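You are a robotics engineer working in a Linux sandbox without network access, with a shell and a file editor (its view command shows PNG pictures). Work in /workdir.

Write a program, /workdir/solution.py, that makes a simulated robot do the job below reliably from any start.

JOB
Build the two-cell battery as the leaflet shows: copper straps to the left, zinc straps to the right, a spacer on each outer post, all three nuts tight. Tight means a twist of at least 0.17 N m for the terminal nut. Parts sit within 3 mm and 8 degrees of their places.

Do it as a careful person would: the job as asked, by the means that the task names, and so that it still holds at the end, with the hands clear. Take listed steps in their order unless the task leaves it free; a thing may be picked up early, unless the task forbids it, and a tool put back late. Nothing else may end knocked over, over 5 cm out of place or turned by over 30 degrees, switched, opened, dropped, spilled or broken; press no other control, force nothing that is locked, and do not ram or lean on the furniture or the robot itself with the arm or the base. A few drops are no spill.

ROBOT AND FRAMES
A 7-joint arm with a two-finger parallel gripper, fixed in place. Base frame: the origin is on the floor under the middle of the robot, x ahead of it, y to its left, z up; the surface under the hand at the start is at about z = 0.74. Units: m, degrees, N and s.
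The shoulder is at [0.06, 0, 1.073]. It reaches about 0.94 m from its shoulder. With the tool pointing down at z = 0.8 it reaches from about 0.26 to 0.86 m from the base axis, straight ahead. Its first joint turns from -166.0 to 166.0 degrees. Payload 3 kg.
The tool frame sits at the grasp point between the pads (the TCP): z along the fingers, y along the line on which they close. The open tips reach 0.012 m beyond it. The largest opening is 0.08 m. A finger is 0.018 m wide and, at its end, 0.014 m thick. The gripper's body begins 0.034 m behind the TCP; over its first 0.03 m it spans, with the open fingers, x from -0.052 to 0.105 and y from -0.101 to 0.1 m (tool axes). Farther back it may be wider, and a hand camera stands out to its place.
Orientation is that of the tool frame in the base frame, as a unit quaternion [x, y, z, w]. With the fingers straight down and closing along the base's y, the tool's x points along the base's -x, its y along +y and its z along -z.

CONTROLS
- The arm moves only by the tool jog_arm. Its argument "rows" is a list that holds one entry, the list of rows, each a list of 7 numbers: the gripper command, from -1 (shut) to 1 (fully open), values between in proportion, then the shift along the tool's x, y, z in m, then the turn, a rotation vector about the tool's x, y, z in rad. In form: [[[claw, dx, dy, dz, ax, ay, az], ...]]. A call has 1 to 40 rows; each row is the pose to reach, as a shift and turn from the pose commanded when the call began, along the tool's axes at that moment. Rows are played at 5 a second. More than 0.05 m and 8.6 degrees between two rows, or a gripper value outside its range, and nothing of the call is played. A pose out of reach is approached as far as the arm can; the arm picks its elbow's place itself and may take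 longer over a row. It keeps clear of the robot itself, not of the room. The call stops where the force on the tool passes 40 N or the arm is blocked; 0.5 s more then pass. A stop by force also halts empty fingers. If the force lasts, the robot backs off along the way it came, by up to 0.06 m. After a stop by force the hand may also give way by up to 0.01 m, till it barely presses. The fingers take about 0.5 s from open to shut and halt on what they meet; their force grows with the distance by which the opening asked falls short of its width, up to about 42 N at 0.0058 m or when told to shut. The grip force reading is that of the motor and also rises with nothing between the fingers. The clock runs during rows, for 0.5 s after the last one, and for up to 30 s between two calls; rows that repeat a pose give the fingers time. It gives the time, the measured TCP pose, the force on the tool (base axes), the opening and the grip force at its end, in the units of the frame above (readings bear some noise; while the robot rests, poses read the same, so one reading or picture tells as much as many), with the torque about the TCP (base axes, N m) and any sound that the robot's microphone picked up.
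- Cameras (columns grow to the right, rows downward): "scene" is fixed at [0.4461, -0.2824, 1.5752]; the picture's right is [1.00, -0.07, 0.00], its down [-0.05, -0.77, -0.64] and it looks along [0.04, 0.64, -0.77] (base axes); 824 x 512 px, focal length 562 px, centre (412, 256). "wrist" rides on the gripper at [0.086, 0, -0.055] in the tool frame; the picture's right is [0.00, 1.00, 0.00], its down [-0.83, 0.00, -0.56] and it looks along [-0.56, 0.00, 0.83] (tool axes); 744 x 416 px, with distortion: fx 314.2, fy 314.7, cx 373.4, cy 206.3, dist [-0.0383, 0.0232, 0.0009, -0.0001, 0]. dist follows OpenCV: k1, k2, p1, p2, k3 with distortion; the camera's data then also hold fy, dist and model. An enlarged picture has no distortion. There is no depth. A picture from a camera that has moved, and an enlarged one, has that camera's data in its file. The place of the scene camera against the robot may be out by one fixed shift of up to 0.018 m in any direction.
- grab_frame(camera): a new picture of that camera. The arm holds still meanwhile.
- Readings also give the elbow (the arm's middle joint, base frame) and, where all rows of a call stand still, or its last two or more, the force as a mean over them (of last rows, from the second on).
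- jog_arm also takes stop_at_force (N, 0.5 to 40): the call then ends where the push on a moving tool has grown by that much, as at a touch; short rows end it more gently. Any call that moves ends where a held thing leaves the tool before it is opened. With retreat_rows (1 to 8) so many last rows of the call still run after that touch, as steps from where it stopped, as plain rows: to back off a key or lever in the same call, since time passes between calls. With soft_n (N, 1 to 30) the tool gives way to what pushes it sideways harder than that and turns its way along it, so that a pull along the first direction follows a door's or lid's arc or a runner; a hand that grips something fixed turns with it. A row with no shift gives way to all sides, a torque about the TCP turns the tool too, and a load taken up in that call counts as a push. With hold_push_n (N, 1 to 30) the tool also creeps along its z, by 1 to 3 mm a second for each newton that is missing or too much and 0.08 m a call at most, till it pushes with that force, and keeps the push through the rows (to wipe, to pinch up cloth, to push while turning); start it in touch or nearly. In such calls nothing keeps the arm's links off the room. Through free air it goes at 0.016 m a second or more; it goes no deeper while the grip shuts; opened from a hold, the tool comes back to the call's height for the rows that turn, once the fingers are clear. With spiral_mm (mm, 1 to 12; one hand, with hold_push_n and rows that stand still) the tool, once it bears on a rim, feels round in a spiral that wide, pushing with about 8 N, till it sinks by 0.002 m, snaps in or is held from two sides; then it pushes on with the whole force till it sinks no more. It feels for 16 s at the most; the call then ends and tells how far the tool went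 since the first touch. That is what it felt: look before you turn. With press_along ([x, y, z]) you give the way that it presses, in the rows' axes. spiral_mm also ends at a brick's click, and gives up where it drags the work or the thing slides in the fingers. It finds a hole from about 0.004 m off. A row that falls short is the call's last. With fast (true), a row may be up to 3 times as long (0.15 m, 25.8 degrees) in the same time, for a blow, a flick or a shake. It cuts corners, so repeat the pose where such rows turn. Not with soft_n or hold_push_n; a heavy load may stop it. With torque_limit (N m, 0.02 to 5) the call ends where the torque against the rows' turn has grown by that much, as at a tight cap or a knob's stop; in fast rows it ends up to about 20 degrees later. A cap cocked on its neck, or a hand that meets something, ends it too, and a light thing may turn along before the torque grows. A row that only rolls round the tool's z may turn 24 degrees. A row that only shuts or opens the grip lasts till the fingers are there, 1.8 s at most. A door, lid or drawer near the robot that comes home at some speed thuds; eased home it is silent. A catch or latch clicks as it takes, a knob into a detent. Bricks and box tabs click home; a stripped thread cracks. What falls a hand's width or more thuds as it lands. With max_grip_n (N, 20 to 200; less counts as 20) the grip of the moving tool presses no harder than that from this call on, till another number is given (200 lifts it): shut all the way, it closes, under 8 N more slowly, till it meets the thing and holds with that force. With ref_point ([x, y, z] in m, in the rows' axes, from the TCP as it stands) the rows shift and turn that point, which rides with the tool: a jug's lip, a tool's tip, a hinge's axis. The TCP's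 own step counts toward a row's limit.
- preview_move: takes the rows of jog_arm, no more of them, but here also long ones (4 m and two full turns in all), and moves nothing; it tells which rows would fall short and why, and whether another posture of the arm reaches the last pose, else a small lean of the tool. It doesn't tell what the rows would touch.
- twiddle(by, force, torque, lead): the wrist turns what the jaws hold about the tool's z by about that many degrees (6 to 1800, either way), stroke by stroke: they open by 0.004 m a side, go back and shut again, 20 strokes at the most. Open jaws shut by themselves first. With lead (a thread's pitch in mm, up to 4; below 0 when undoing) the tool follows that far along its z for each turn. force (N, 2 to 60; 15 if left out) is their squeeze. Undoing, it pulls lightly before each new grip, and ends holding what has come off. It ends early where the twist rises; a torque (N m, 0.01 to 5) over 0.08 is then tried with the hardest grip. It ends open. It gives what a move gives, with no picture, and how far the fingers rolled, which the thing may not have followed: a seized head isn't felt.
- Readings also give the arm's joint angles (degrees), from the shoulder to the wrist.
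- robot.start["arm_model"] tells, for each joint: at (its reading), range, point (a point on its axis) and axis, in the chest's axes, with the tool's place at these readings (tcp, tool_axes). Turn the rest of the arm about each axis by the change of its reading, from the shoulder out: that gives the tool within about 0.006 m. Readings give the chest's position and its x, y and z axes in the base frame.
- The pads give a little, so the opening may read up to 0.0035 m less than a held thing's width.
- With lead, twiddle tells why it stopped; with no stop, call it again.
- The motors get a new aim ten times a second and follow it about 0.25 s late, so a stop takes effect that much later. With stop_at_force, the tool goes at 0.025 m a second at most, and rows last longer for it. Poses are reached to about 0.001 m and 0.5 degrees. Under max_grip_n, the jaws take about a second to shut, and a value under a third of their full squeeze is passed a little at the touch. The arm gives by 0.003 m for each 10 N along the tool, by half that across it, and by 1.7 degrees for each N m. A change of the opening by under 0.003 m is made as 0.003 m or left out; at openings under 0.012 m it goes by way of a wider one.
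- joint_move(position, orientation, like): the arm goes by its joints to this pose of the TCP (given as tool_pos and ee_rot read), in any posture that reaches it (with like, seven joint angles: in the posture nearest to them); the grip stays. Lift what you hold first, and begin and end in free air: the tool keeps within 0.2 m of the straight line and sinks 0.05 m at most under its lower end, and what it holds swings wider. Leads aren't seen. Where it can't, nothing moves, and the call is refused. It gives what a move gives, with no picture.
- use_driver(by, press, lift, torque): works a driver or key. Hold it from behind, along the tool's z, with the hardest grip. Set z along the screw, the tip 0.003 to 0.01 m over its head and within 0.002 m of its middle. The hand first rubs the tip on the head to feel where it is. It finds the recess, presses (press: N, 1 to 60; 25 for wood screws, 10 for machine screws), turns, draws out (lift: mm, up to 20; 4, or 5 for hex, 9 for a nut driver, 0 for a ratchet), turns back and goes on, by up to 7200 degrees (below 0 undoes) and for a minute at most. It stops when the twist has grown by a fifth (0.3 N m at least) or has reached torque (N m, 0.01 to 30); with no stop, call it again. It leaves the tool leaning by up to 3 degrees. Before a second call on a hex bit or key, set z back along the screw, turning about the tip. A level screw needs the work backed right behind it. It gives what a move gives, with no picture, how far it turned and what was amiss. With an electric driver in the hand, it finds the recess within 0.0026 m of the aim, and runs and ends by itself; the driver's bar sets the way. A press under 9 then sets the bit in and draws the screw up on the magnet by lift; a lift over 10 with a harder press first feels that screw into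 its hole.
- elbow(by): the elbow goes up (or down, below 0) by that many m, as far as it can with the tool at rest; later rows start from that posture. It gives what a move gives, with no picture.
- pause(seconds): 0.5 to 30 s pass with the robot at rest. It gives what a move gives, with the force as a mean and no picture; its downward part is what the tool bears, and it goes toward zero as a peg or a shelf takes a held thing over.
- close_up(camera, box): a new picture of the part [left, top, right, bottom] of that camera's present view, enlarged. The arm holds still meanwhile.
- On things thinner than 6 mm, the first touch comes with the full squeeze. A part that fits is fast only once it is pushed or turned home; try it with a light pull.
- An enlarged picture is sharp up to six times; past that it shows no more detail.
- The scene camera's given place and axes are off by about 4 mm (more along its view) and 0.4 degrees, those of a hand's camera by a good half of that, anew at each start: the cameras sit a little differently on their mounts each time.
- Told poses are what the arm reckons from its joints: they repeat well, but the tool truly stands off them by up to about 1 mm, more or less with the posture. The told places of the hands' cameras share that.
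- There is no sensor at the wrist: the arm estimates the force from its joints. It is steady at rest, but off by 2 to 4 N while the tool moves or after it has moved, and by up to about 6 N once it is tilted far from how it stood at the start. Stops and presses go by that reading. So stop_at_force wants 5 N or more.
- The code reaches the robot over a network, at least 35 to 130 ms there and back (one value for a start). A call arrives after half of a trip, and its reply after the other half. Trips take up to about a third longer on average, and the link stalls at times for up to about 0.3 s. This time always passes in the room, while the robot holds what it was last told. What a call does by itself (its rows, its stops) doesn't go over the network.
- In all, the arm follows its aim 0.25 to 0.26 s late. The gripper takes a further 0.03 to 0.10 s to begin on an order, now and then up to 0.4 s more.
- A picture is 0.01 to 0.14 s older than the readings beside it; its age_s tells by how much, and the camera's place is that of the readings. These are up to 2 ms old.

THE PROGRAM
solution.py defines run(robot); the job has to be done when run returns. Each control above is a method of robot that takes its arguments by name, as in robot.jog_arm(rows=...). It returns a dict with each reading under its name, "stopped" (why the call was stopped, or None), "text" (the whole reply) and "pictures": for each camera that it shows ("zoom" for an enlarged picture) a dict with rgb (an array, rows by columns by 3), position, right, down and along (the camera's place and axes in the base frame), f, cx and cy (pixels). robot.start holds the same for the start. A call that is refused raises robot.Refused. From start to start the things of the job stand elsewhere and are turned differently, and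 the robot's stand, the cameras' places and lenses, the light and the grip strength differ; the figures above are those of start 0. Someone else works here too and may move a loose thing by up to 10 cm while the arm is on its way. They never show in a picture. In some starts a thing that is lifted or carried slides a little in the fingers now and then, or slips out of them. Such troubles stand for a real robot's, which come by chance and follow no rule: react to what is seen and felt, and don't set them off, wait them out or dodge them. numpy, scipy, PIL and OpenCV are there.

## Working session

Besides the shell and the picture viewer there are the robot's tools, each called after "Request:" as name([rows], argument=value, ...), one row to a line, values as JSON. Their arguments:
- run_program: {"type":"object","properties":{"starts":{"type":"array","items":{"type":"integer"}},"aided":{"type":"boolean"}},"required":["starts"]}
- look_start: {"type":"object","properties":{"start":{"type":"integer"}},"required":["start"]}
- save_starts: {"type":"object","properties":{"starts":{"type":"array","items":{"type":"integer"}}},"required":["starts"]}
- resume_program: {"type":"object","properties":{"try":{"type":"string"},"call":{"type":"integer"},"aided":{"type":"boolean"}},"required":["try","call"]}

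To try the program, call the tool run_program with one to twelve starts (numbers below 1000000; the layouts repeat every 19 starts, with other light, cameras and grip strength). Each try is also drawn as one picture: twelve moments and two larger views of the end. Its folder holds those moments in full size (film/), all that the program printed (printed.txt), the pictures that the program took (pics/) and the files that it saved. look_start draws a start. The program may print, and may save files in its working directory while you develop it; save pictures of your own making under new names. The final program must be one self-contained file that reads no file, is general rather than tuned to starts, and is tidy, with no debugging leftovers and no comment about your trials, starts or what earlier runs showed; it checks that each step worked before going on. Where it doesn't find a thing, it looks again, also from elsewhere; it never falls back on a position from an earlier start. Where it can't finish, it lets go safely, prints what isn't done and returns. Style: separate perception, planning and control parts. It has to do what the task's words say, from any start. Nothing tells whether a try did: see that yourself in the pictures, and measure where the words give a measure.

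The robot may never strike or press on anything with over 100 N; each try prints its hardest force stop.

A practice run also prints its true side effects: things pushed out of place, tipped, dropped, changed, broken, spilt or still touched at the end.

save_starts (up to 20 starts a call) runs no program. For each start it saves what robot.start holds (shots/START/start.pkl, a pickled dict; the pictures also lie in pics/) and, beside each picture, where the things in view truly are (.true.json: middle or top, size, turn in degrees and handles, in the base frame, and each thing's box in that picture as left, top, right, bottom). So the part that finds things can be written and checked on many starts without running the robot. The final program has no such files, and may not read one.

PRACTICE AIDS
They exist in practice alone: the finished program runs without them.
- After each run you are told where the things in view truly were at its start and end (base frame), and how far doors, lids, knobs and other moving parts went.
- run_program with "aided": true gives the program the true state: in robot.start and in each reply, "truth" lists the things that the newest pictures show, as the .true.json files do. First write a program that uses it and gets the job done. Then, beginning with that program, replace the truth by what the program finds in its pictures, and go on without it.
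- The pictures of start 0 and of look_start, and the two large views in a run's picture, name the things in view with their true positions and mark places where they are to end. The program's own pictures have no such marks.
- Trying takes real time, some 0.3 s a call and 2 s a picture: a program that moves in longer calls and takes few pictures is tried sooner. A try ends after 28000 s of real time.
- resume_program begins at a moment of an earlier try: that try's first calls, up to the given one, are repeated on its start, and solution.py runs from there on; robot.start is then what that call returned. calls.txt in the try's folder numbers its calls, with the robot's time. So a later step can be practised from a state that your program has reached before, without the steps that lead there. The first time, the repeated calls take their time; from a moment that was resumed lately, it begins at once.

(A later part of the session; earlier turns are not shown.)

```bash
cd /workdir; cat dev/src/40_planning.py dev/src/45_grasps.py
```

```text
# ======================================================================================
# Planning: reach, clearance, routes, places to look from
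# ======================================================================================

SHOULDER = np.array([0.06, 0.0, 1.073])
ARM_STRETCH, WRIST_OFFSET, WRIST_TO_TOOL = 0.719, 0.088, 0.207
ROLL_MIDDLE, ROLL_RANGE, WRIST_BEND = 45.0, 152.0, 130.0
MOST_TILT = 56.0
WIDEST = 0.08
PAD_HALF, PAD_BACK, PAD_TIP = 0.009, -0.008, 0.012
CAMERA_MOUNT = pose((0.086, 0.0, -0.055), turn(EY, -34.2) @ turn(UP, 90.0))
FIELD_OF_VIEW = np.array([1.1, 0.62])
CARRY_Z = TABLE_Z + 0.14
BACK_OFF = 0.055

HAND = [Box("hand", (-0.022, -0.102, -0.060), (0.022, 0.102, -0.034)),
        Box("hand", (-0.031, -0.102, -0.105), (0.031, 0.102, -0.060)),
        Box("hand", (-0.052, -0.018, -0.090), (-0.022, 0.018, -0.044)),
        Box("hand", (0.070, -0.017, -0.110), (0.107, 0.017, -0.048)),
        Box("hand", (0.022, -0.017, -0.110), (0.070, 0.017, -0.075))]
WRIST = Tube("hand", 0.058, -0.26, -0.105)
HAND_POINTS = np.concatenate([box.hull(0.011) for box in HAND] + [WRIST.hull(0.02)])
KNUCKLE_POINTS = Tube("arm", 0.052, -0.057, 0.130, x=WRIST_OFFSET).hull(0.012)


def fingers(shut, wide):
    """Boxes that hold the fingers at all openings from shut to wide."""
    boxes = []
    for half, inner, outer, back, front in ((PAD_HALF, 0.0, 0.0145, PAD_BACK, PAD_TIP),
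                                            (0.0100, 0.004, 0.022, -0.020, PAD_BACK),
                                            (0.0110, 0.006, 0.028, -0.036, -0.020)):
        near, far = shut / 2 + inner, wide / 2 + outer
        boxes += [Box("hand", (-half, near, back), (half, far, front)),
                  Box("hand", (-half, -far, back), (half, -near, front))]
    return boxes


@cache
def finger_points(shut, wide, step):
    return np.concatenate([box.hull(step) for box in fingers(shut, wide)])


def hand_rotation(yaw, pitch=0.0):
    """Fingers down, camera looking along yaw; pitch swings the fingers that way too."""
    return turn(UP, yaw) @ turn(EY, -np.asarray(pitch, float)) @ np.diag([-1.0, 1.0, -1.0])


def azimuth(point):
    return bearing(point - SHOULDER)


def backed_off(T, distance=BACK_OFF):
    return T @ pose((0.0, 0.0, -distance))


def swing_and_yaw(T):
    """The hand's swing away from straight down, and its yaw within the wrist's range."""
    z = T[..., :3, 2]
    swing = unit(np.cross(z, UP)) * np.arccos(np.clip(-z[..., 2:], -1.0, 1.0))
    level = Rotation.from_rotvec(-swing).as_matrix() @ T[..., :3, :3]
    return swing, wrap(bearing(-level[..., 0]), azimuth(T[..., :3, 3]) + ROLL_MIDDLE)


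def posture(T):
    """For a stack of tool poses: the arm's spare reach, the wrist's roll and the hand's tilt.

    A wrist that is bent far back needs some bend in the elbow too, which costs reach.
    """
    z, place = T[:, :3, 2], T[:, :3, 3]
    flange = place - WRIST_TO_TOOL * z - SHOULDER
    axial = (flange * z).sum(axis=1)
    radial = np.linalg.norm(flange - axial[:, None] * z, axis=1) - WRIST_OFFSET
    bend = np.maximum(np.arctan2(radial, axial) - np.radians(WRIST_BEND), 0.0)
    spare = ARM_STRETCH - np.hypot(axial, radial) - bend ** 2 / 2.3
    roll = np.abs(swing_and_yaw(T)[1] - azimuth(place) - ROLL_MIDDLE)
    return spare, roll, 180.0 - lean(T)


def strain(T):
    """How far tool poses are past the limits for planning. Up to 1, the arm still gets there."""
    spare, roll, tilt = posture(T)
    wrist = span(apply(T, -WRIST_TO_TOOL * UP), SHOULDER)
    return np.max([(0.002 - spare) / 0.003, (roll - ROLL_RANGE) / 8.0, (tilt - MOST_TILT) / 10.0,
                   (0.25 - span(T[:, :3, 3], SHOULDER)) / 0.03,
                   np.minimum((0.33 - wrist) / 0.05, (tilt - 35.0) / 10.0)], axis=0)


def posture_cost(T, steady=False):
    """How awkward a stack of tool poses is for the arm; infinite if out of reach.

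    Where the hand has to be steady, its tilt counts double.
    """
    spare, roll, tilt = posture(T)
    cost = ((1 + steady) * (tilt / 35.0) ** 2 + 2.0 * np.maximum(1.0 - spare / 0.02, 0.0) ** 2
            + 0.2 * (roll / ROLL_RANGE) ** 2 + np.maximum(roll - 135.0, 0.0) / 15.0)
    return np.where(strain(T) > 0.0, np.inf, cost)


def body_room(T, ground):
    """The headroom of the hand's body and of the knuckle, in which the forearm ends.

    The knuckle's axis lies across the arm and the tool, and it stands out to the left.
    """
    z, left = T[:, :3, 2], heading(azimuth(T[:, :3, 3]) + 90.0)
    inward = unit(np.cross(left, z))
    knuckle = pose(apply(T, -WRIST_TO_TOOL * UP), np.stack([inward, -z, np.cross(z, inward)], -1))
    return np.minimum(ground.headroom(T, HAND_POINTS),
                      ground.headroom(knuckle, KNUCKLE_POINTS, walls=False))


def crowding(T, ground, shut, wide):
    """How tight it is for the hand at a stack of poses; infinite if it would hit."""
    tips = finger_points(shut, wide, 0.005)
    tight_tips = ground.headroom(T, tips) < [0.0002, 0.001, 0.0015, 0.0015, 0.0015]
    tight_body = body_room(T, ground) < [0.0, 0.002, 0.005, 0.009, 0.014]
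    cost = tight_tips @ [0.0, 1.0, 0.3, 0.1, 0.0] + tight_body @ [0.0, 0.0, 1.0, 0.4, 0.15]
    for barred in ground.barred:
        cost[(span(T[:, :3, 3], barred[:3, 3]) < 0.02) & (separation(T, barred)[1] < 20.0)] = np.inf
    return np.where(tight_tips[:, 0] | tight_body[:, 1], np.inf, cost)


def blend(start, goal, shares, turns):
    """Poses between two, with separate progress for the place and for the rotation."""
    (swing0, yaw0), (swing1, yaw1) = swing_and_yaw(start), swing_and_yaw(goal)
    swing = Rotation.from_rotvec(swing0 + np.outer(turns, swing1 - swing0)).as_matrix()
    place = start[:3, 3] + np.outer(shares, goal[:3, 3] - start[:3, 3])
    return pose(place, swing @ hand_rotation(yaw0 + turns * (yaw1 - yaw0)))


def route(start, goal, scene, load=np.zeros((0, 3))):
    """Legs that go up, across and down, clear of all things. None if there is no way."""
    ground = Ground(scene, walls=TABLE_Z)
    points = np.concatenate([HAND_POINTS, finger_points(0.0, WIDEST, 0.01), load])
    s = np.linspace(0.0, 1.0, 61)
    detour = apply(scene.table, (0.15, 0.0, 0.0)) - (start[:3, 3] + goal[:3, 3]) / 2
    ways = []
    turning = (0.0, 1.0), (0.0, 0.5), (0.5, 1.0), (0.3, 0.7)
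    for bow, (begin, end) in itertools.product((0.0, 0.5, 1.0), turning):
        path = blend(start, goal, s, np.clip((s - begin) / (end - begin), 0.0, 1.0))
        path = shifted(path, bow * np.outer(np.sin(np.pi * s), detour * [1, 1, 0]))
        swept = apply(path, points)
        over_parts = CARRY_Z - swept[..., 2].min(axis=1)
        over_ground = 0.012 - ground.headroom(path, points)[:, 2]
        need = path[:, 2, 3] + np.maximum(over_parts, over_ground)
        need = np.minimum(np.maximum.accumulate(need), np.maximum.accumulate(need[::-1])[::-1])
        path[:, 2, 3] = np.maximum(need, path[:, 2, 3])
        beyond = scene.overhang(swept).max(axis=1)
        beyond = beyond.max() - max(beyond[0], beyond[-1], -0.004)
        strained = max(strain(path).max() - max(strain(start[None])[0], 0.0), 0.0)
        if beyond < 0.005 and strained < 1.0:
            ways.append((path[:, 2, 3].max() + 0.05 * (bow + strained), len(ways), path))
            if over_ground.max() < over_parts.max() + 0.02 and not strained:
                break
    if not ways:
        return None
    path = min(ways)[2]
    return [np.array([start, path[0]]), path, np.array([path[-1], goal])]


def vantage(point, distance, ground, yaw=None, slant=15.0):
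    """A free tool pose from which the camera looks at the point, near that yaw and slant."""
    yaw = azimuth(point) if yaw is None else yaw
    turns, slants = grid(np.arange(-180.0, 180.0, 15.0), np.arange(0.0, 61.0, 7.5)).T
    eye = hand_rotation(yaw + turns, slants - 34.2) @ CAMERA_MOUNT[:3, :3]
    T = pose(point - distance * eye[..., 2], eye) @ invert(CAMERA_MOUNT)
    cost = 0.3 * posture_cost(T) + np.abs(turns) / 40.0 + np.abs(slants - slant) / 10.0
    points = np.concatenate([HAND_POINTS, finger_points(0.0, WIDEST, 0.01)])
    cost[ground.headroom(T, points)[:, -1] < 0.02] = np.inf
    return T[cost.argmin()] if np.isfinite(cost.min()) else None


# ======================================================================================
# Planning: where the parts belong, and how to hold them
# ======================================================================================

@dataclass
class Seat:
    """A part's place in the base's frame.

    Post is the x of the stud that it goes over, early how far above its place it is let go,
    and depth how far it goes down from where the stud or hole begins.
    """
    name: str
    shape: Shape
    pose: np.ndarray
    post: float = None
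    early: float = 0.0
    depth: float = 0.0

    def __post_init__(self):
        if self.post is not None:
            lug = self.shape.lug
            self.depth = STUD_TOP - self.pose[2, 3] - self.early - (lug.low if lug else 0.0)


SOCKET = Seat("hole in the block", ROD, pose(), depth=BLOCK.body.high[2] - SOCKET_FLOOR)


def leaflet_steps():
    """The seats, in the leaflet's order. A nut's seat is the start of its thread."""
    cells = (("left", -POST_PITCH / 2), ("right", POST_PITCH / 2))
    posts = (("left", -POST_PITCH), ("middle", 0.0), ("right", POST_PITCH))
    floor, layer = BASE_TOP + JAR.body.floor, SPACER.body.high

    def in_cells(shape, z, strap=0, depth=0.0):
        facing = turn(UP, 90.0 - 90.0 * strap)
        return [Seat(f"{side} {shape.name}", shape, pose((x, 0.0, z), facing),
                     x + strap * STRAP_REACH if strap else None, depth=depth) for side, x in cells]

    def on_posts(shape, heights, early=0.0):
        return [Seat(f"{side} {shape.name}", shape, pose((x, 0.0, FLANGE_TOP + z)), x, early)
                for (side, x), z in zip(posts, heights) if z is not None]

    return [*in_cells(JAR, BASE_TOP, depth=SEAT_TOP - BASE_TOP),
            *in_cells(SLEEVE, floor, strap=-1),
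            *in_cells(POT, floor),
            *on_posts(SPACER, (layer, None, 0.0), early=0.004),
            *in_cells(ROD, floor + POT.body.floor, strap=1),
            *on_posts(NUT, [2 * layer + THREAD] * 3)]


FINGER_GAP = 0.005
TURNS = pose(rotation=turn(UP, np.arange(0.0, 360.0, 15.0)))
DETOUR_COST = 6.0
PUSH = 0.035


@dataclass
class Transfer:
    """Takes a part to a target pose, on a seat or not. Grip is the tool's pose on the part."""
    part: Thing
    grip: np.ndarray = None
    target: np.ndarray = None
    cost: float = np.inf
    seat: Seat = None


def openings(shape):
    """The jaws' opening on the part, and just clear of it."""
    return 2 * shape.body.radius, min(2 * (shape.body.radius + FINGER_GAP), WIDEST)


@cache
def grips(shape):
    """Tool poses that hold a part across its body, and their costs, the best first."""
    body, tilts = shape.body, np.r_[10, 20, 30, 38, 42, 45, 52, 60, 90, 128, 135, 142, 160]
    pitch, depth, offset = grid(np.r_[0, tilts, -tilts, 180],
                                np.array([3.5, 5.5, 8, 10.5, 13, 18, 26, 36, 48]) / 1000,
                                np.array([0, 3, -3, 6, -6, 8.5, -8.5]) / 1000).T
    sin, cos = np.abs(heading(90.0 - pitch)[:, :2].T)
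    inset = depth - PAD_HALF * sin - (PAD_TIP - PAD_BACK) / 2 * cos
    z = np.where(np.abs(pitch) <= 90, body.high - inset, body.low + inset)
    tools = backed_off(pose(np.column_stack([offset, 0 * z, z]), hand_rotation(0.0, pitch)),
                       (PAD_TIP + PAD_BACK) / 2)
    line = apply(invert(tools), grid([-0.0012, 0.0012], [0.0], steps(body.low, body.high, 0.0005)))
    on_pad = (np.abs(line[..., 0]) < PAD_HALF) & (line[..., 2] > PAD_BACK) & (
        line[..., 2] < PAD_TIP - 0.001)
    height = body.high - body.low
    held = on_pad.reshape(len(tools), 2, -1).mean(axis=2).min(axis=1) * height / min(height, 0.017)
    cost = (6.0 * np.maximum(1.0 - held, 0.0) ** 2 + 80.0 * np.abs(offset) + 10.0 * depth
            + 0.4 * (pitch % 180 != 0))
    return [(tools[k], cost[k]) for k in np.argsort(cost) if held[k] > 0.35]


def fouls_hand(shape, tools):
    """Which of a stack of grips have some of the part in the way of the hand."""
    shut, wide = openings(shape)
    points = apply(invert(tools), shape.hull)
    in_way = np.zeros(points.shape[:2], bool)
    for box in HAND + fingers(shut + 0.0025, wide):
        beside = (points[..., :2] < np.subtract(box.low[:2], 0.001)) | (
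            points[..., :2] > np.add(box.high[:2], 0.001))
        in_way |= ~beside.any(axis=2) & (points[..., 2] < box.high[2] + 0.0005)
    return in_way.any(axis=1)


def blindness(shape, tools):
    """The cost of a stack of grips from which the camera sees little of the part's lug."""
    marks = np.concatenate([shape.lug.ring(radius, z, 6)[0] for radius, z in (
        (shape.lug.radius, shape.lug.high), (0.003, shape.lug.low - 0.012))])
    in_hand, eye = apply(invert(tools), marks), CAMERA_MOUNT[:3, 3]
    seen = apply(invert(CAMERA_MOUNT), in_hand)
    hidden = (np.abs(seen[..., :2]) > seen[..., 2:] * FIELD_OF_VIEW).any(axis=2)
    points = in_hand.reshape(-1, 3)
    for box in fingers(*[openings(shape)[0]] * 2):
        hidden |= box.blocks(points, unit(eye - points)).reshape(hidden.shape)
    share, askew = hidden.mean(axis=1), wrap(bearing(apply(tools, eye)))
    return np.where(share > 0.5, np.inf, 5.0 * share + (askew / 90) ** 2)


def hand_cost(tools, shape, ground, cost):
    """Adds how tight it is to come to a stack of tool poses and to leave them."""
    above = backed_off(tools).reshape(-1, 4, 4)
    above[:, 2, 3] = np.maximum(above[:, 2, 3], CARRY_Z + 0.03)
    cost = np.where(strain(above).reshape(cost.shape) > 0.5, np.inf, cost)
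    for distance, weight in ((0.0, 1.0), (0.02, 0.2), (BACK_OFF, 0.2)):
        open_ = np.isfinite(cost)
        if open_.any():
            back = backed_off(tools[open_], distance)
            cost[open_] += weight * crowding(back, ground, *openings(shape))
    return cost


def levelled(T):
    """The turn about a part's axis after which its y axis is level."""
    return pose(rotation=turn(UP, bearing(T[2, :3]) if lean(T) > 5 else 0.0))


def plan_transfer(part, targets, ground, costs=0.0, threaded=False):
    """The best way to take a part to one of the targets, which may have costs of their own.

    A round part may end turned about its axis. A lug to be threaded has to be in sight.
    """
    shape, best = part.shape, Transfer(part)
    turns = levelled(part.pose) @ TURNS
    for grip, flaw in grips(shape):
        if flaw >= best.cost:
            break
        holds = turns @ grip
        take = flaw + posture_cost(part.pose @ holds)
        holds, take = holds[take < best.cost], take[take < best.cost]
        if not len(holds):
            continue
        kinds = grip[None] if shape.round else holds
        ends = targets @ kinds[:, None]
        put = costs + posture_cost(ends.reshape(-1, 4, 4), steady=True).reshape(len(kinds), -1)
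        take[take + put.min(axis=1) >= best.cost] = np.inf
        if np.isinf(take).all():
            continue
        take += np.where(fouls_hand(shape, kinds), np.inf, 0.0)
        take += blindness(shape, holds) if threaded else 0.0
        take = hand_cost(part.pose @ holds, shape, ground, take)
        put[(take.min() if shape.round else take[:, None]) + put >= best.cost] = np.inf
        total = take[:, None] + hand_cost(ends, shape, ground, put)
        k, j = np.unravel_index(total.argmin(), total.shape)
        if total[k, j] < best.cost:
            target = ends[0 if shape.round else k, j] @ invert(holds[k])
            best = Transfer(part, holds[k], target, total[k, j])
    return best


def free_spot(scene, ground):
    """The most open place on the table that is within easy reach."""
    depth, half = scene.table_size / [1, 2]
    spots = apply(scene.table, grid(steps(0.09, depth - 0.15, 0.02),
                                    steps(0.15 - half, half - 0.15, 0.02), [TABLE_Z]))
    radii = np.arange(0.0, 0.15, 0.01)
    around = (heading(np.arange(0.0, 360.0, 10.0))[:, None] * radii[:, None])
    heights = ground.height(spots[:, None, None] + around, level=2) - TABLE_Z
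    room = np.where(heights > 0.002, radii + 0.5 * np.maximum(0.06 - heights, 0.0), 0.15)
    room = np.where((heights[..., :5] > 0.002).any(axis=(1, 2)), -1.0, room.min(axis=(1, 2)))
    return spots[np.argmax(room - np.maximum(np.abs(span(spots, SHOULDER) - 0.55) - 0.1, 0.0))]


def resting_on(spot, shape, stances):
    """Poses of a part that is set down on a spot in some stances, turned any way."""
    hull = shape.hull @ np.swapaxes(stances, 1, 2)
    foot = np.column_stack([(stances @ shape.middle)[:, :2], hull[..., 2].min(axis=1)])
    return (pose(spot) @ TURNS @ pose(-foot, stances)[:, None]).reshape(-1, 4, 4)


def raising_cost(shape, places, ground):
    """How hard it would be to stand a part up from each of the places where it lies."""
    top, yaw = apply(places, shape.body.high * UP) + 0.012 * UP, bearing(places[:, :3, 2])
    tools = pose(top, hand_rotation(yaw, -45.0)), pose(top, hand_rotation(yaw + 180.0, 45.0))
    return np.min([hand_cost(T, shape, ground, posture_cost(T)) for T in tools], axis=0)


def parking_places(shape, spot, scene, ground):
    """Poses in which a part can be left for later, and what that costs later on.

    A rod stands safely only in a hole of its block.
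    """
    tilts = (90.0, 105.0) if shape is NUT else (90.0,)
    lying = resting_on(spot, shape, np.concatenate([lying_stances(shape, t) for t in tilts]))
    if shape is ROD:
        standing = (np.reshape(scene.free_sockets(), (-1, 1, 4, 4)) @ TURNS).reshape(-1, 4, 4)
        points = shape.hull[shape.hull[:, 2] > SOCKET.depth + 0.005]
    else:
        leans = [0.0, 12.0, -12.0] + [180.0] * shape.round
        standing, points = resting_on(spot, shape, turn(EY, leans)), shape.hull
    places = np.r_[standing, lying]
    costs = np.r_[np.minimum(lean(standing) / 3.0, 5 * DETOUR_COST),
                  2 * DETOUR_COST + (lean(lying) - 90.0) / 3.0 + raising_cost(shape, lying, ground)]
    room = np.r_[ground.headroom(standing, points), ground.headroom(lying, shape.hull)][:, 2]
    return places, np.where(room < -0.001, np.inf, costs + DETOUR_COST)


def plan_parking(part, scene, ignored=()):
    """The best way to set a part down in the open, unless it rests there like that already."""
    ground = Ground(scene, [part])
    spot = free_spot(scene, ground)
    places, costs = parking_places(part.shape, spot, scene, ground)
    if span(apply(part.pose, part.shape.middle), spot) < 0.03:
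        alike = places[:, :3, 2] @ part.pose[:3, 2] > 0.8
        costs[alike | (lean(places) > lean(part.pose) + 10.0)] = np.inf
    usable = np.isfinite(costs)
    if not usable.any():
        return Transfer(part)
    return plan_transfer(part, places[usable], Ground(scene, [part, *ignored]), costs[usable])


def plan_set_down(load, scene):
    """Where a part can be set down as the hand holds it now, with the least fall."""
    ground = Ground(scene)
    places, costs = parking_places(load.shape, free_spot(scene, ground), scene, ground)
    tools = places @ invert(load.pose)
    tips = ground.headroom(tools, finger_points(*openings(load.shape), 0.005))
    fall = np.maximum(-np.minimum(tips, body_room(tools, ground))[:, 1], 0.0)
    best = np.argmin(posture_cost(tools) + np.minimum(costs, 50.0) + 500.0 * fall)
    return shifted(places[best], fall[best] * UP)


def plan_part(part, seat, base, scene, ignored):
    """The best way to take a part to a seat, or to a place from where that is easier."""
    target, threaded = shifted(base @ seat.pose, seat.early * UP), part.shape.lug is not None
    direct = plan_transfer(part, target[None] if threaded else target @ TURNS,
                           Ground(scene, [part, *ignored]), threaded=threaded)
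    direct.seat = seat
    if direct.cost < DETOUR_COST + 2.0:
        return direct
    return min(direct, plan_parking(part, scene, ignored), key=lambda transfer: transfer.cost)


def hinders(thing, transfer, scene):
    """Whether a thing is in the way of the hand or the part, at either end of a transfer."""
    ground, shape = Ground(replace(scene, things=[thing]), walls=0.0), transfer.part.shape
    ground.maps[ground.maps < TABLE_Z + 0.001] = 0.0
    places = np.array([transfer.part.pose, transfer.target])
    return bool(np.isinf(hand_cost(places @ transfer.grip, shape, ground, np.zeros(2))).any()
                or (ground.headroom(places, shape.skin)[:, 1] < -0.003).any())


def plan_step(seat, base, scene, clearing=False):
    """The next transfer toward filling a seat, or None if there is none.

    A part that lies on the base goes first, and so does another that is in the way. With
    clearing, parts that only hinder the hand are put aside too, if that is easily done.
    """
    loose = [thing for shape in PARTS for thing in scene.loose(shape)]
    options = [plan_part(part, seat, base, scene, loose if clearing else [])
               for part in scene.loose(seat.shape)]
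    options = [option for option in options if np.isfinite(option.cost)]
    for option in sorted(options, key=lambda o: (not on_base(o.part, base), o.cost)):
        for thing in loose:
            if thing is not option.part and hinders(thing, option, scene):
                aside = plan_parking(thing, scene)
                if aside.cost < (2 * DETOUR_COST if clearing else np.inf):
                    return aside
        if not clearing:
            return option
    return None


def hemmed_in(part, ways, scene, ground):
    """For each way to push a part: how much is in its path, and how far from the open it ends."""
    hull = apply(part.pose, part.shape.hull)
    paths = hull + ways[:, None, None] * steps(0.2 * PUSH, 1.4 * PUSH, 0.01)[:, None, None]
    blocked = ground.maps[ground.cells(paths)] > hull[:, 2].min() + 0.003
    end = hull.mean(axis=0) + 2 * PUSH * ways
    on_table = apply(invert(scene.table), end)[:, 0] > 0.04
    cost = blocked.mean(axis=(1, 2)) @ [40.0, 20.0, 10.0, 10.0, 10.0]
    return np.where(on_table, cost + 25.0 * span(end, free_spot(scene, ground)), np.inf)


def plan_push(part, scene):
    """The two poses between which the shut fingertips push a part toward the open, or None."""
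    ground, body = Ground(scene, [part]), apply(part.pose, part.shape.body.hull(0.003))
    middle, angles = apply(part.pose, part.shape.middle), np.arange(0.0, 360.0, 15.0)
    k, gap, side, pitch = grid(np.arange(len(angles)), steps(-0.008, 0.016, 0.004),
                               [0.0, 90.0, 180.0, 270.0], [0.0, 25.0, 45.0]).T
    angle = angles[k.astype(int)]
    behind = ((middle - body) @ heading(angle).T).max(axis=0) + PAD_HALF
    start, halfway, end = (
        backed_off(pose(middle + heading(angle) * (along - behind)[:, None],
                        hand_rotation(angle + side, pitch)), PAD_TIP)
        for along in (-gap, PUSH / 2, PUSH))
    lift = np.zeros(len(start))
    for tools, below in ((start, Ground(scene)), (halfway, ground), (end, ground)):
        lift = np.max([lift, 0.001 - below.headroom(tools, finger_points(0.0, 0.0, 0.005))[:, 0],
                       0.004 - body_room(tools, below)[:, 1]], axis=0)
    start, end = (shifted(tools, np.outer(lift, UP)) for tools in (start, end))
    share = lift / (body[:, 2].max() - middle[2])
    cost = (hemmed_in(part, heading(angles), scene, ground)[k.astype(int)] + 3.0 * share
            + posture_cost(start) + posture_cost(end) - 20.0 * gap)
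    best = np.argmin(np.where(share < 0.72, cost, np.inf))
    return (start[best], end[best]) if share[best] < 0.72 and np.isfinite(cost[best]) else None


def plan_sounding(jar, scene):
    """The tool's pose that has the shut fingertips just inside a standing jar."""
    mouth = apply(jar.pose, JAR.body.high * UP)
    tools = pose(mouth + (PAD_TIP - 0.006) * UP, hand_rotation(0.0)) @ TURNS
    return tools[np.argmin(posture_cost(tools) + crowding(tools, Ground(scene, [jar]), 0.0, 0.0))]


def plan_twiddle(foot):
    """The upright grip on a nut on its stud, with the wrist wound back for long strokes."""
    return pose(foot + (NUT.body.high + PAD_TIP - 0.009) * UP,
                hand_rotation(azimuth(foot) + ROLL_MIDDLE + ROLL_RANGE / 2))


def on_base(part, base):
    return bool((BASE.body.distance(apply(invert(base) @ part.pose, part.shape.hull) * [1, 1, 0])
                 < 0.001).any())


def sits(part, seat, base):
    """Whether a part is on its seat, well within what the job allows."""
    if part.shape is not seat.shape:
        return False
    off = invert(base @ seat.pose) @ part.pose
    play = part.shape.lug is None and seat.post is not None
    aside = span(apply(off, [np.zeros(3), 2 * part.shape.middle]), 0.0).max()
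    low = -THREAD if part.shape is NUT else 0.0
    yaw = bearing(off[:3, 0]) if part.shape.lug else 0.0
    return bool(aside < (0.003 if play else 0.0023) and low - 0.003 < off[2, 3] < 0.003
                and lean(off) < 6.0 and abs(yaw) < 5.0)
```

```bash
cd /workdir; cat dev/src/50_arm.py dev/src/60_lookout.py
```

```text
# ======================================================================================
# Control: the arm and its camera
# ======================================================================================

TOUCH, GRIP, WRENCH_GRIP, FIRM_GRIP = 8.0, 22.0, 32.0, 60.0
OUT_OF_REACH = "the pose is out of reach"


class Setback(Exception):
    """A step went wrong in a way that a new look and another try may mend."""


class Stuck(Exception):
    """The job cannot go on."""


def paced(leg, stride):
    """Poses along a leg, a row apart, that start and end gently."""
    distance, angle = separation(leg[:-1], leg[1:])
    effort = np.r_[0.0, np.cumsum(np.maximum(distance / stride, angle / 7.0) + 1e-9)]
    if effort[-1] < 0.002:
        return leg[:0]
    count = int(np.ceil(effort[-1]))
    pace = np.ones(1) if effort[-1] < 0.3 else np.r_[0.3, 0.7, np.ones(count - 1), 0.7, 0.3]
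    marks = np.minimum(np.cumsum(pace) / pace.sum(), 1.0) * effort[-1]
    place = np.column_stack([np.interp(marks, effort, leg[:, k, 3]) for k in range(3)])
    return pose(place, Slerp(effort, Rotation.from_matrix(leg[:, :3, :3]))(marks).as_matrix())


class Arm:
    """Moves the tool through poses in the base frame, and takes pictures.

    Tool is the measured pose and load the held part, in the tool's frame. Aim stands for the
    commanded pose; it is drawn toward the measured one, so that errors do not add up.
    """

    def __init__(self, robot):
        self.robot = robot
        self.camera = Camera()
        self.leans = False
        self.note(robot.start)
        self.aim = self.tool
        self.opening = WIDEST
        self.load = None
        lens = robot.start["pictures"]["wrist"]
        self.lens = lens["f"], np.array([lens["cx"], lens["cy"]])
        self.picture_size = np.array(lens["rgb"].shape[1::-1])

    def note(self, reply):
        self.tool = pose(reply["tool_pos"], Rotation.from_quat(reply["ee_rot"]).as_matrix())
        self.width = reply["width"]
        self.wrist = reply["joint angles"][-1]
        self.squeeze = reply["grip_force"]
        leant, self.leans = self.leans, "leant on" in reply["text"]
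        return reply["stopped"] or ("the arm touched something" if self.leans > leant else "")

    def rows(self, poses):
        relative = invert(self.aim) @ poses
        claw = np.full(len(poses), np.clip(2.0 * self.opening / WIDEST - 1.0, -1.0, 1.0))
        turns = Rotation.from_matrix(relative[:, :3, :3]).as_rotvec()
        return [np.column_stack([claw, relative[:, :3, 3], turns]).tolist()]

    def holding(self, place, lift=0.0):
        """The tool's pose that has the load at a place, or that much above it."""
        return shifted(place, lift * UP) @ invert(self.load.pose)

    def has_lowered(self, place):
        return self.tool[2, 3] - self.holding(place)[2, 3] < 0.0025

    def play(self, poses, **options):
        """Plays poses as rows. Gives the reason if the arm stopped on the way."""
        while len(poses):
            count = np.argmax(np.r_[separation(self.aim, poses[:40])[1] > 120.0, True])
            batch, poses, width = poses[:count], poses[count:], self.width
            stopped = self.note(self.robot.jog_arm(rows=self.rows(batch), **options))
            distance, angle = separation(self.tool, batch[-1])
            astray = distance > 0.002 or angle > 1.5
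            self.aim = self.tool if stopped or astray else midway(batch[-1], self.tool)
            if self.load and ("left the tool" in stopped or self.width < 0.001):
                self.load = None
                raise Setback("the part slipped out of the fingers")
            if self.load and abs(self.width - width) > 0.003:
                raise Setback("the part has turned in the fingers")
            if stopped or distance > 0.01 or angle > 5.0:
                return stopped or OUT_OF_REACH
        return None

    def move(self, goal, stride=0.03, **options):
        return self.play(paced(np.array([self.aim, goal]), stride), **options)

    def feel(self, goal):
        """Moves slowly, and stops at a touch."""
        return self.move(goal, stride=0.005, stop_at_force=TOUCH)

    def creep(self, goal):
        """Moves so slowly that a touch stays light."""
        return self.move(goal, stride=0.001, stop_at_force=TOUCH)

    def hover(self, goal):
        """Trims the pose till the tool is at the goal as nearly as it can be."""
        for _ in range(2):
            distance, angle = separation(self.tool, goal)
            if distance + 0.0005 * angle > 0.0006:
                self.play(np.r_[paced(np.array([self.aim, goal]), 0.01), goal[None]])

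    def grope(self):
        """Presses the load down lightly, and feels round for the way in."""
        self.play(np.array([self.aim] * 10), hold_push_n=5.0, spiral_mm=3.0,
                  press_along=(-UP @ self.aim[:3, :3]).tolist())
        self.aim = self.tool

    def follow(self, legs):
        if not legs:
            return OUT_OF_REACH
        up, across, down = legs
        return self.play(np.r_[paced(up, 0.02), paced(across, 0.035), paced(down, 0.025)])

    def swing(self, goal):
        """Goes straight to a pose high up, and rolls the wrist the way that it can go."""
        shares = np.linspace(0.0, 1.0, 20)
        self.play(paced(blend(self.aim, goal, shares, shares), 0.04))

    def unwind(self):
        """Rises and goes back to the first posture, which frees a wrist that has rolled over.

        Till then, such a wrist can only rise with the tool in line with the forearm.
        """
        start = self.robot.start
        if self.move(at_height(self.aim, max(self.aim[2, 3], SHOULDER[2] + 0.05))):
            ahead, yaw = azimuth(self.aim[:3, 3]), swing_and_yaw(self.aim)[1]
            self.swing(pose(SHOULDER + 0.55 * heading(ahead) + 0.05 * UP,
                            turn(heading(ahead - 90.0), 55.0) @ hand_rotation(yaw)))
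        if self.tool[2, 3] > CARRY_Z + 0.15:
            with suppress(self.robot.Refused):
                self.note(self.robot.joint_move(
                    position=start["tool_pos"], orientation=start["ee_rot"],
                    like=start["joint angles"]))
                self.aim = self.tool

    def open(self, opening):
        self.opening, self.load = opening, None
        self.play(self.aim[None])

    def shut(self, force):
        self.opening = 0.0
        self.play(self.aim[None], max_grip_n=force)

    def twiddle(self, angle, torque):
        """Runs a nut along its thread. Tells whether the twist rose to the torque."""
        lead = float(1000 * np.sign(angle) * THREAD_LEAD)
        stopped = self.note(self.robot.twiddle(by=angle, force=15.0, torque=torque, lead=lead))
        self.aim = self.tool
        self.open(openings(NUT)[1])
        return "twist" in stopped

    def wrench(self):
        """Turns a nut on with a hard grip, till the fingers slide round it.

        A weaker hand slides sooner and gains less with each stroke, so it takes more of them.
        """
        rolls = self.aim @ pose(rotation=turn(UP, steps(0.0, 200.0, 8.0)))
        for done in itertools.count(1):
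            self.shut(WRENCH_GRIP)
            strokes = 5 if self.squeeze > WRENCH_GRIP - 2.0 else 12
            stopped = self.play(rolls)
            self.open(openings(NUT)[1])
            if stopped or self.play(rolls[::-1]):
                raise Setback("the hand met something while it turned the nut")
            if done >= strokes:
                return

    def wind_to(self, wrist):
        """Rolls the tool till the last joint has that angle."""
        rolls = pose(rotation=turn(UP, np.linspace(0.0, wrist - self.wrist, 9)))
        self.play(paced(self.aim @ rolls, 0.01))

    def look(self, points=None):
        """A picture that is enlarged to hold the given points, or else the whole view."""
        low, high = np.zeros(2), self.picture_size
        if points is not None:
            local = apply(invert(self.tool @ CAMERA_MOUNT), points)
            uv = local[:, :2] / np.maximum(local[:, 2:], 0.01) * self.lens[0] + self.lens[1]
            uv = np.clip(uv, 0, self.picture_size)
            size = np.clip(np.ptp(uv, axis=0) + 40, self.picture_size / 6, self.picture_size)
            low = np.clip((uv.min(axis=0) + uv.max(axis=0) - size) / 2, 0, high - size)
            high = low + size
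        reply = self.robot.close_up(camera="wrist", box=[float(v) for v in (*low, *high)])
        corners = [grid(*zip(np.add(box.low, -0.0007), np.add(box.high, 0.0007)))
                   for box in fingers(self.width, self.width)]
        return View(reply["pictures"]["zoom"], self.camera, [apply(self.tool, c) for c in corners])


# ======================================================================================
# Control: keeping track of the scene
# ======================================================================================

KIT = {BLOCK: 1, BOARD: 1, SLEEVE: 2, POT: 2, ROD: 2, NUT: 3, SPACER: 2, JAR: 2}


class Lookout:
    """Moves the camera about and keeps the scene up to date.

    Mirages are the places where a close look did not find the thing that was thought there.
    """

    def __init__(self, arm):
        self.arm = arm
        self.scene = None
        self.base = None
        self.mirages = []

    def travel(self, goal):
        """Goes to a pose over all things. If there is no way, tries from the first posture."""
        arm = self.arm
        points = apply(arm.load.pose, arm.load.shape.hull) if arm.load else np.zeros((0, 3))
        stopped = arm.follow(route(arm.aim, goal, self.scene, points))
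        if stopped == OUT_OF_REACH:
            arm.unwind()
            stopped = arm.follow(route(arm.aim, goal, self.scene, points))
        if stopped:
            self.scene.barred.append(goal)
            raise Setback(f"the arm did not get there: {stopped}")

    def views_of(self, points, distance, yaws):
        """Whole views of some points, from those sides that the arm can get to."""
        ground, views = Ground(self.scene), []
        self.arm.opening = WIDEST
        for point, yaw in zip(points, yaws):
            goal = vantage(point, distance, ground, yaw)
            if goal is not None:
                with suppress(Setback):
                    self.travel(goal)
                    views.append(self.arm.look())
        return views

    def sweep(self, turned=0.0):
        """Views that together show all of the table that the arm can reach."""
        table, side = self.scene.table, 0.27 * self.scene.table_size[1]
        points = [(x, y * side, TABLE_Z + 0.02) for x, y in (
            (0.15, -1), (0.15, 0), (0.15, 1), (0.38, 1), (0.38, 0), (0.38, -1))]
        return self.views_of(apply(table, points), 0.36, [bearing(table[:3, 0]) + turned] * 6)

    def overview(self, direction):
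        """From high up: the table, the light's colour and the leaflet."""
        high = SHOULDER + 0.42 * heading(direction) + 0.18 * UP
        self.arm.swing(pose(high, hand_rotation(direction, -8.0)))
        view = self.arm.look()
        self.arm.camera.cast = np.median(view.tint[blue_pixels(view)], axis=0)
        scene = find_table([view])
        leaflet = scene and scene.table_size.min() > 0.5 and find_leaflet([view], scene)
        if leaflet:
            scene.things.append(leaflet)
            self.scene = scene

    def find_base(self, views):
        """Finds the base, and looks at it from three sides to calibrate the camera."""
        fits = search(BASE, views, self.scene, count=3)
        if not fits:
            return []
        base, more = Thing(BASE, fits[0].pose, settled=True), []
        self.scene.things.append(base)
        middle = base.pose[:3, 3]
        for turned in (-85.0, 0.0, 85.0):
            with suppress(Setback):
                self.travel(pose(middle + 0.23 * UP, hand_rotation(azimuth(middle) + turned)))
                more.append(self.arm.look())
        base.pose = calibrate(self.arm.camera, base.pose, more)
        if base.pose is None:
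            self.scene.things.remove(base)
        else:
            self.base = base
        return more

    def missing(self):
        return {shape: count - len(self.scene.all(shape)) for shape, count in KIT.items()
                if count > len(self.scene.all(shape))}

    def review(self, views, anyhow, near=None):
        """Drops what the views show to be gone, and searches them for what is missing."""
        scene = self.scene
        for thing in [t for t in scene.things if t.shape in KIT and not t.settled]:
            fit = locate(thing.shape, thing.pose, views, scene.besides(thing))
            if fit.seen > 0.6 and fit.quality < FAIR:
                scene.things.remove(thing)
            elif fit.seen > 0.6:
                thing.pose = fit.pose
        for shape, count in self.missing().items():
            for fit in search(shape, views, scene, near, anyhow, 2 * count + 2):
                refuted = fit.quality < 0.65 and any(
                    span(fit.pose[:3, 3], place) < 0.01 for place in self.mirages)
                if count and not refuted and not clashes(shape, fit.pose[None], scene)[0]:
                    scene.things.append(Thing(shape, fit.pose))
                    count -= 1

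    def survey(self):
        """Finds the table, the base and all the parts."""
        table = find_table([View(self.arm.robot.start["pictures"]["scene"], Camera())])
        middle = apply(table.table, table.table_size[0] / 2 * EX) if table else self.arm.aim[:3, 3]
        for turned in (0.0, -15.0, 15.0, -40.0, 40.0):
            if not self.scene:
                self.overview(azimuth(middle) + turned)
        if not self.scene:
            raise Stuck("the table and the leaflet are not to be seen")
        self.take_stock(anyhow=False)
        if not self.base:
            raise Stuck("the base is not to be seen")

    def take_stock(self, anyhow=True):
        """Looks over the whole table, from other sides too while something is missing."""
        for turned in (0.0, 70.0, -60.0):
            views = self.sweep(turned)
            if views and not self.base:
                views += self.find_base(views)
            if views and self.base:
                self.review(views, anyhow or turned != 0.0)
                if not self.missing():
                    return

    def look_around(self, point, hunch=None):
        """After trouble at some point: looks there, and all over if that isn't enough.

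        The hunch is a part on its seat, where a lost one may have come to rest.
        """
        point = np.r_[point[:2], TABLE_Z + 0.03]
        views = self.views_of([point] * 2, 0.3, azimuth(point) + np.array([-30.0, 60.0]))
        if views:
            self.review(views, anyhow=True, near=(point, 0.22))
        if hunch and hunch.shape in self.missing() and span(point, hunch.pose[:3, 3]) < 0.04:
            fit = locate(hunch.shape, hunch.pose, views, self.scene.besides())
            if fit.quality > FAIR + 0.1 and fit.seen > 0.3:
                self.scene.things.append(Thing(hunch.shape, fit.pose))
        if self.missing():
            self.take_stock()

    def inspect(self, thing, stay=False):
        """Takes a close look at a thing from where the hand is, or else from a better place."""
        shape, others, here = thing.shape, self.scene.besides(thing), self.arm.aim
        view = self.arm.look(apply(thing.pose, shape.hull))
        fit = locate(shape, thing.pose, [view], others)
        if shape in (POT, NUT):
            fit = right_way_up(shape, fit, [view], others, bias=1.35)
        if fit.seen < 0.1 and not stay:
            self.examine(thing)
            self.travel(here)
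        elif fit.seen < 0.1 or fit.quality < FAIR:
            self.scene.things.remove(thing)
            self.mirages.append(thing.pose[:3, 3])
            raise Setback(f"the {shape.name} is not where it should be")
        else:
            thing.pose = fit.pose

    def examine(self, thing, turned=0.0):
        """Goes to a thing and inspects it."""
        middle = apply(thing.pose, thing.shape.middle)
        goal = vantage(middle, 0.2, Ground(self.scene), azimuth(middle) + turned)
        if goal is None:
            raise Setback(f"the {thing.shape.name} cannot be looked at")
        self.arm.opening = WIDEST
        self.travel(goal)
        self.inspect(thing, stay=True)

    def reconsider(self, shape, turned):
        """Looks anew at the loose parts of a kind, and all over if some thing is missing."""
        for thing in self.scene.loose(shape):
            with suppress(Setback):
                self.examine(thing, turned)
        if self.missing():
            self.take_stock()

    def inspect_load(self, post=None):
        """Finds how the part sits in the fingers. Gives how far the post is off its place."""
        arm, load = self.arm, self.arm.load
        points = apply(arm.tool @ load.pose, load.shape.hull)
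        if post is not None:
            points = np.r_[points, apply(post, POST.hull[POST.hull[:, 2] > FLANGE_TOP + 0.004])]
        view = arm.look(points)
        fit = locate_held(load.shape, arm.tool, load.pose, view, self.scene.besides())
        hold = invert(arm.tool) @ fit.pose
        if fit.quality < FAIR or separation(invert(hold), invert(load.pose))[0] > 0.011:
            raise Setback("the part is not where it was gripped")
        load.pose = hold
        if post is None:
            return np.zeros(3)
        return locate_post(post, view, [*self.scene.besides(self.base), (load.shape, fit.pose)])
```

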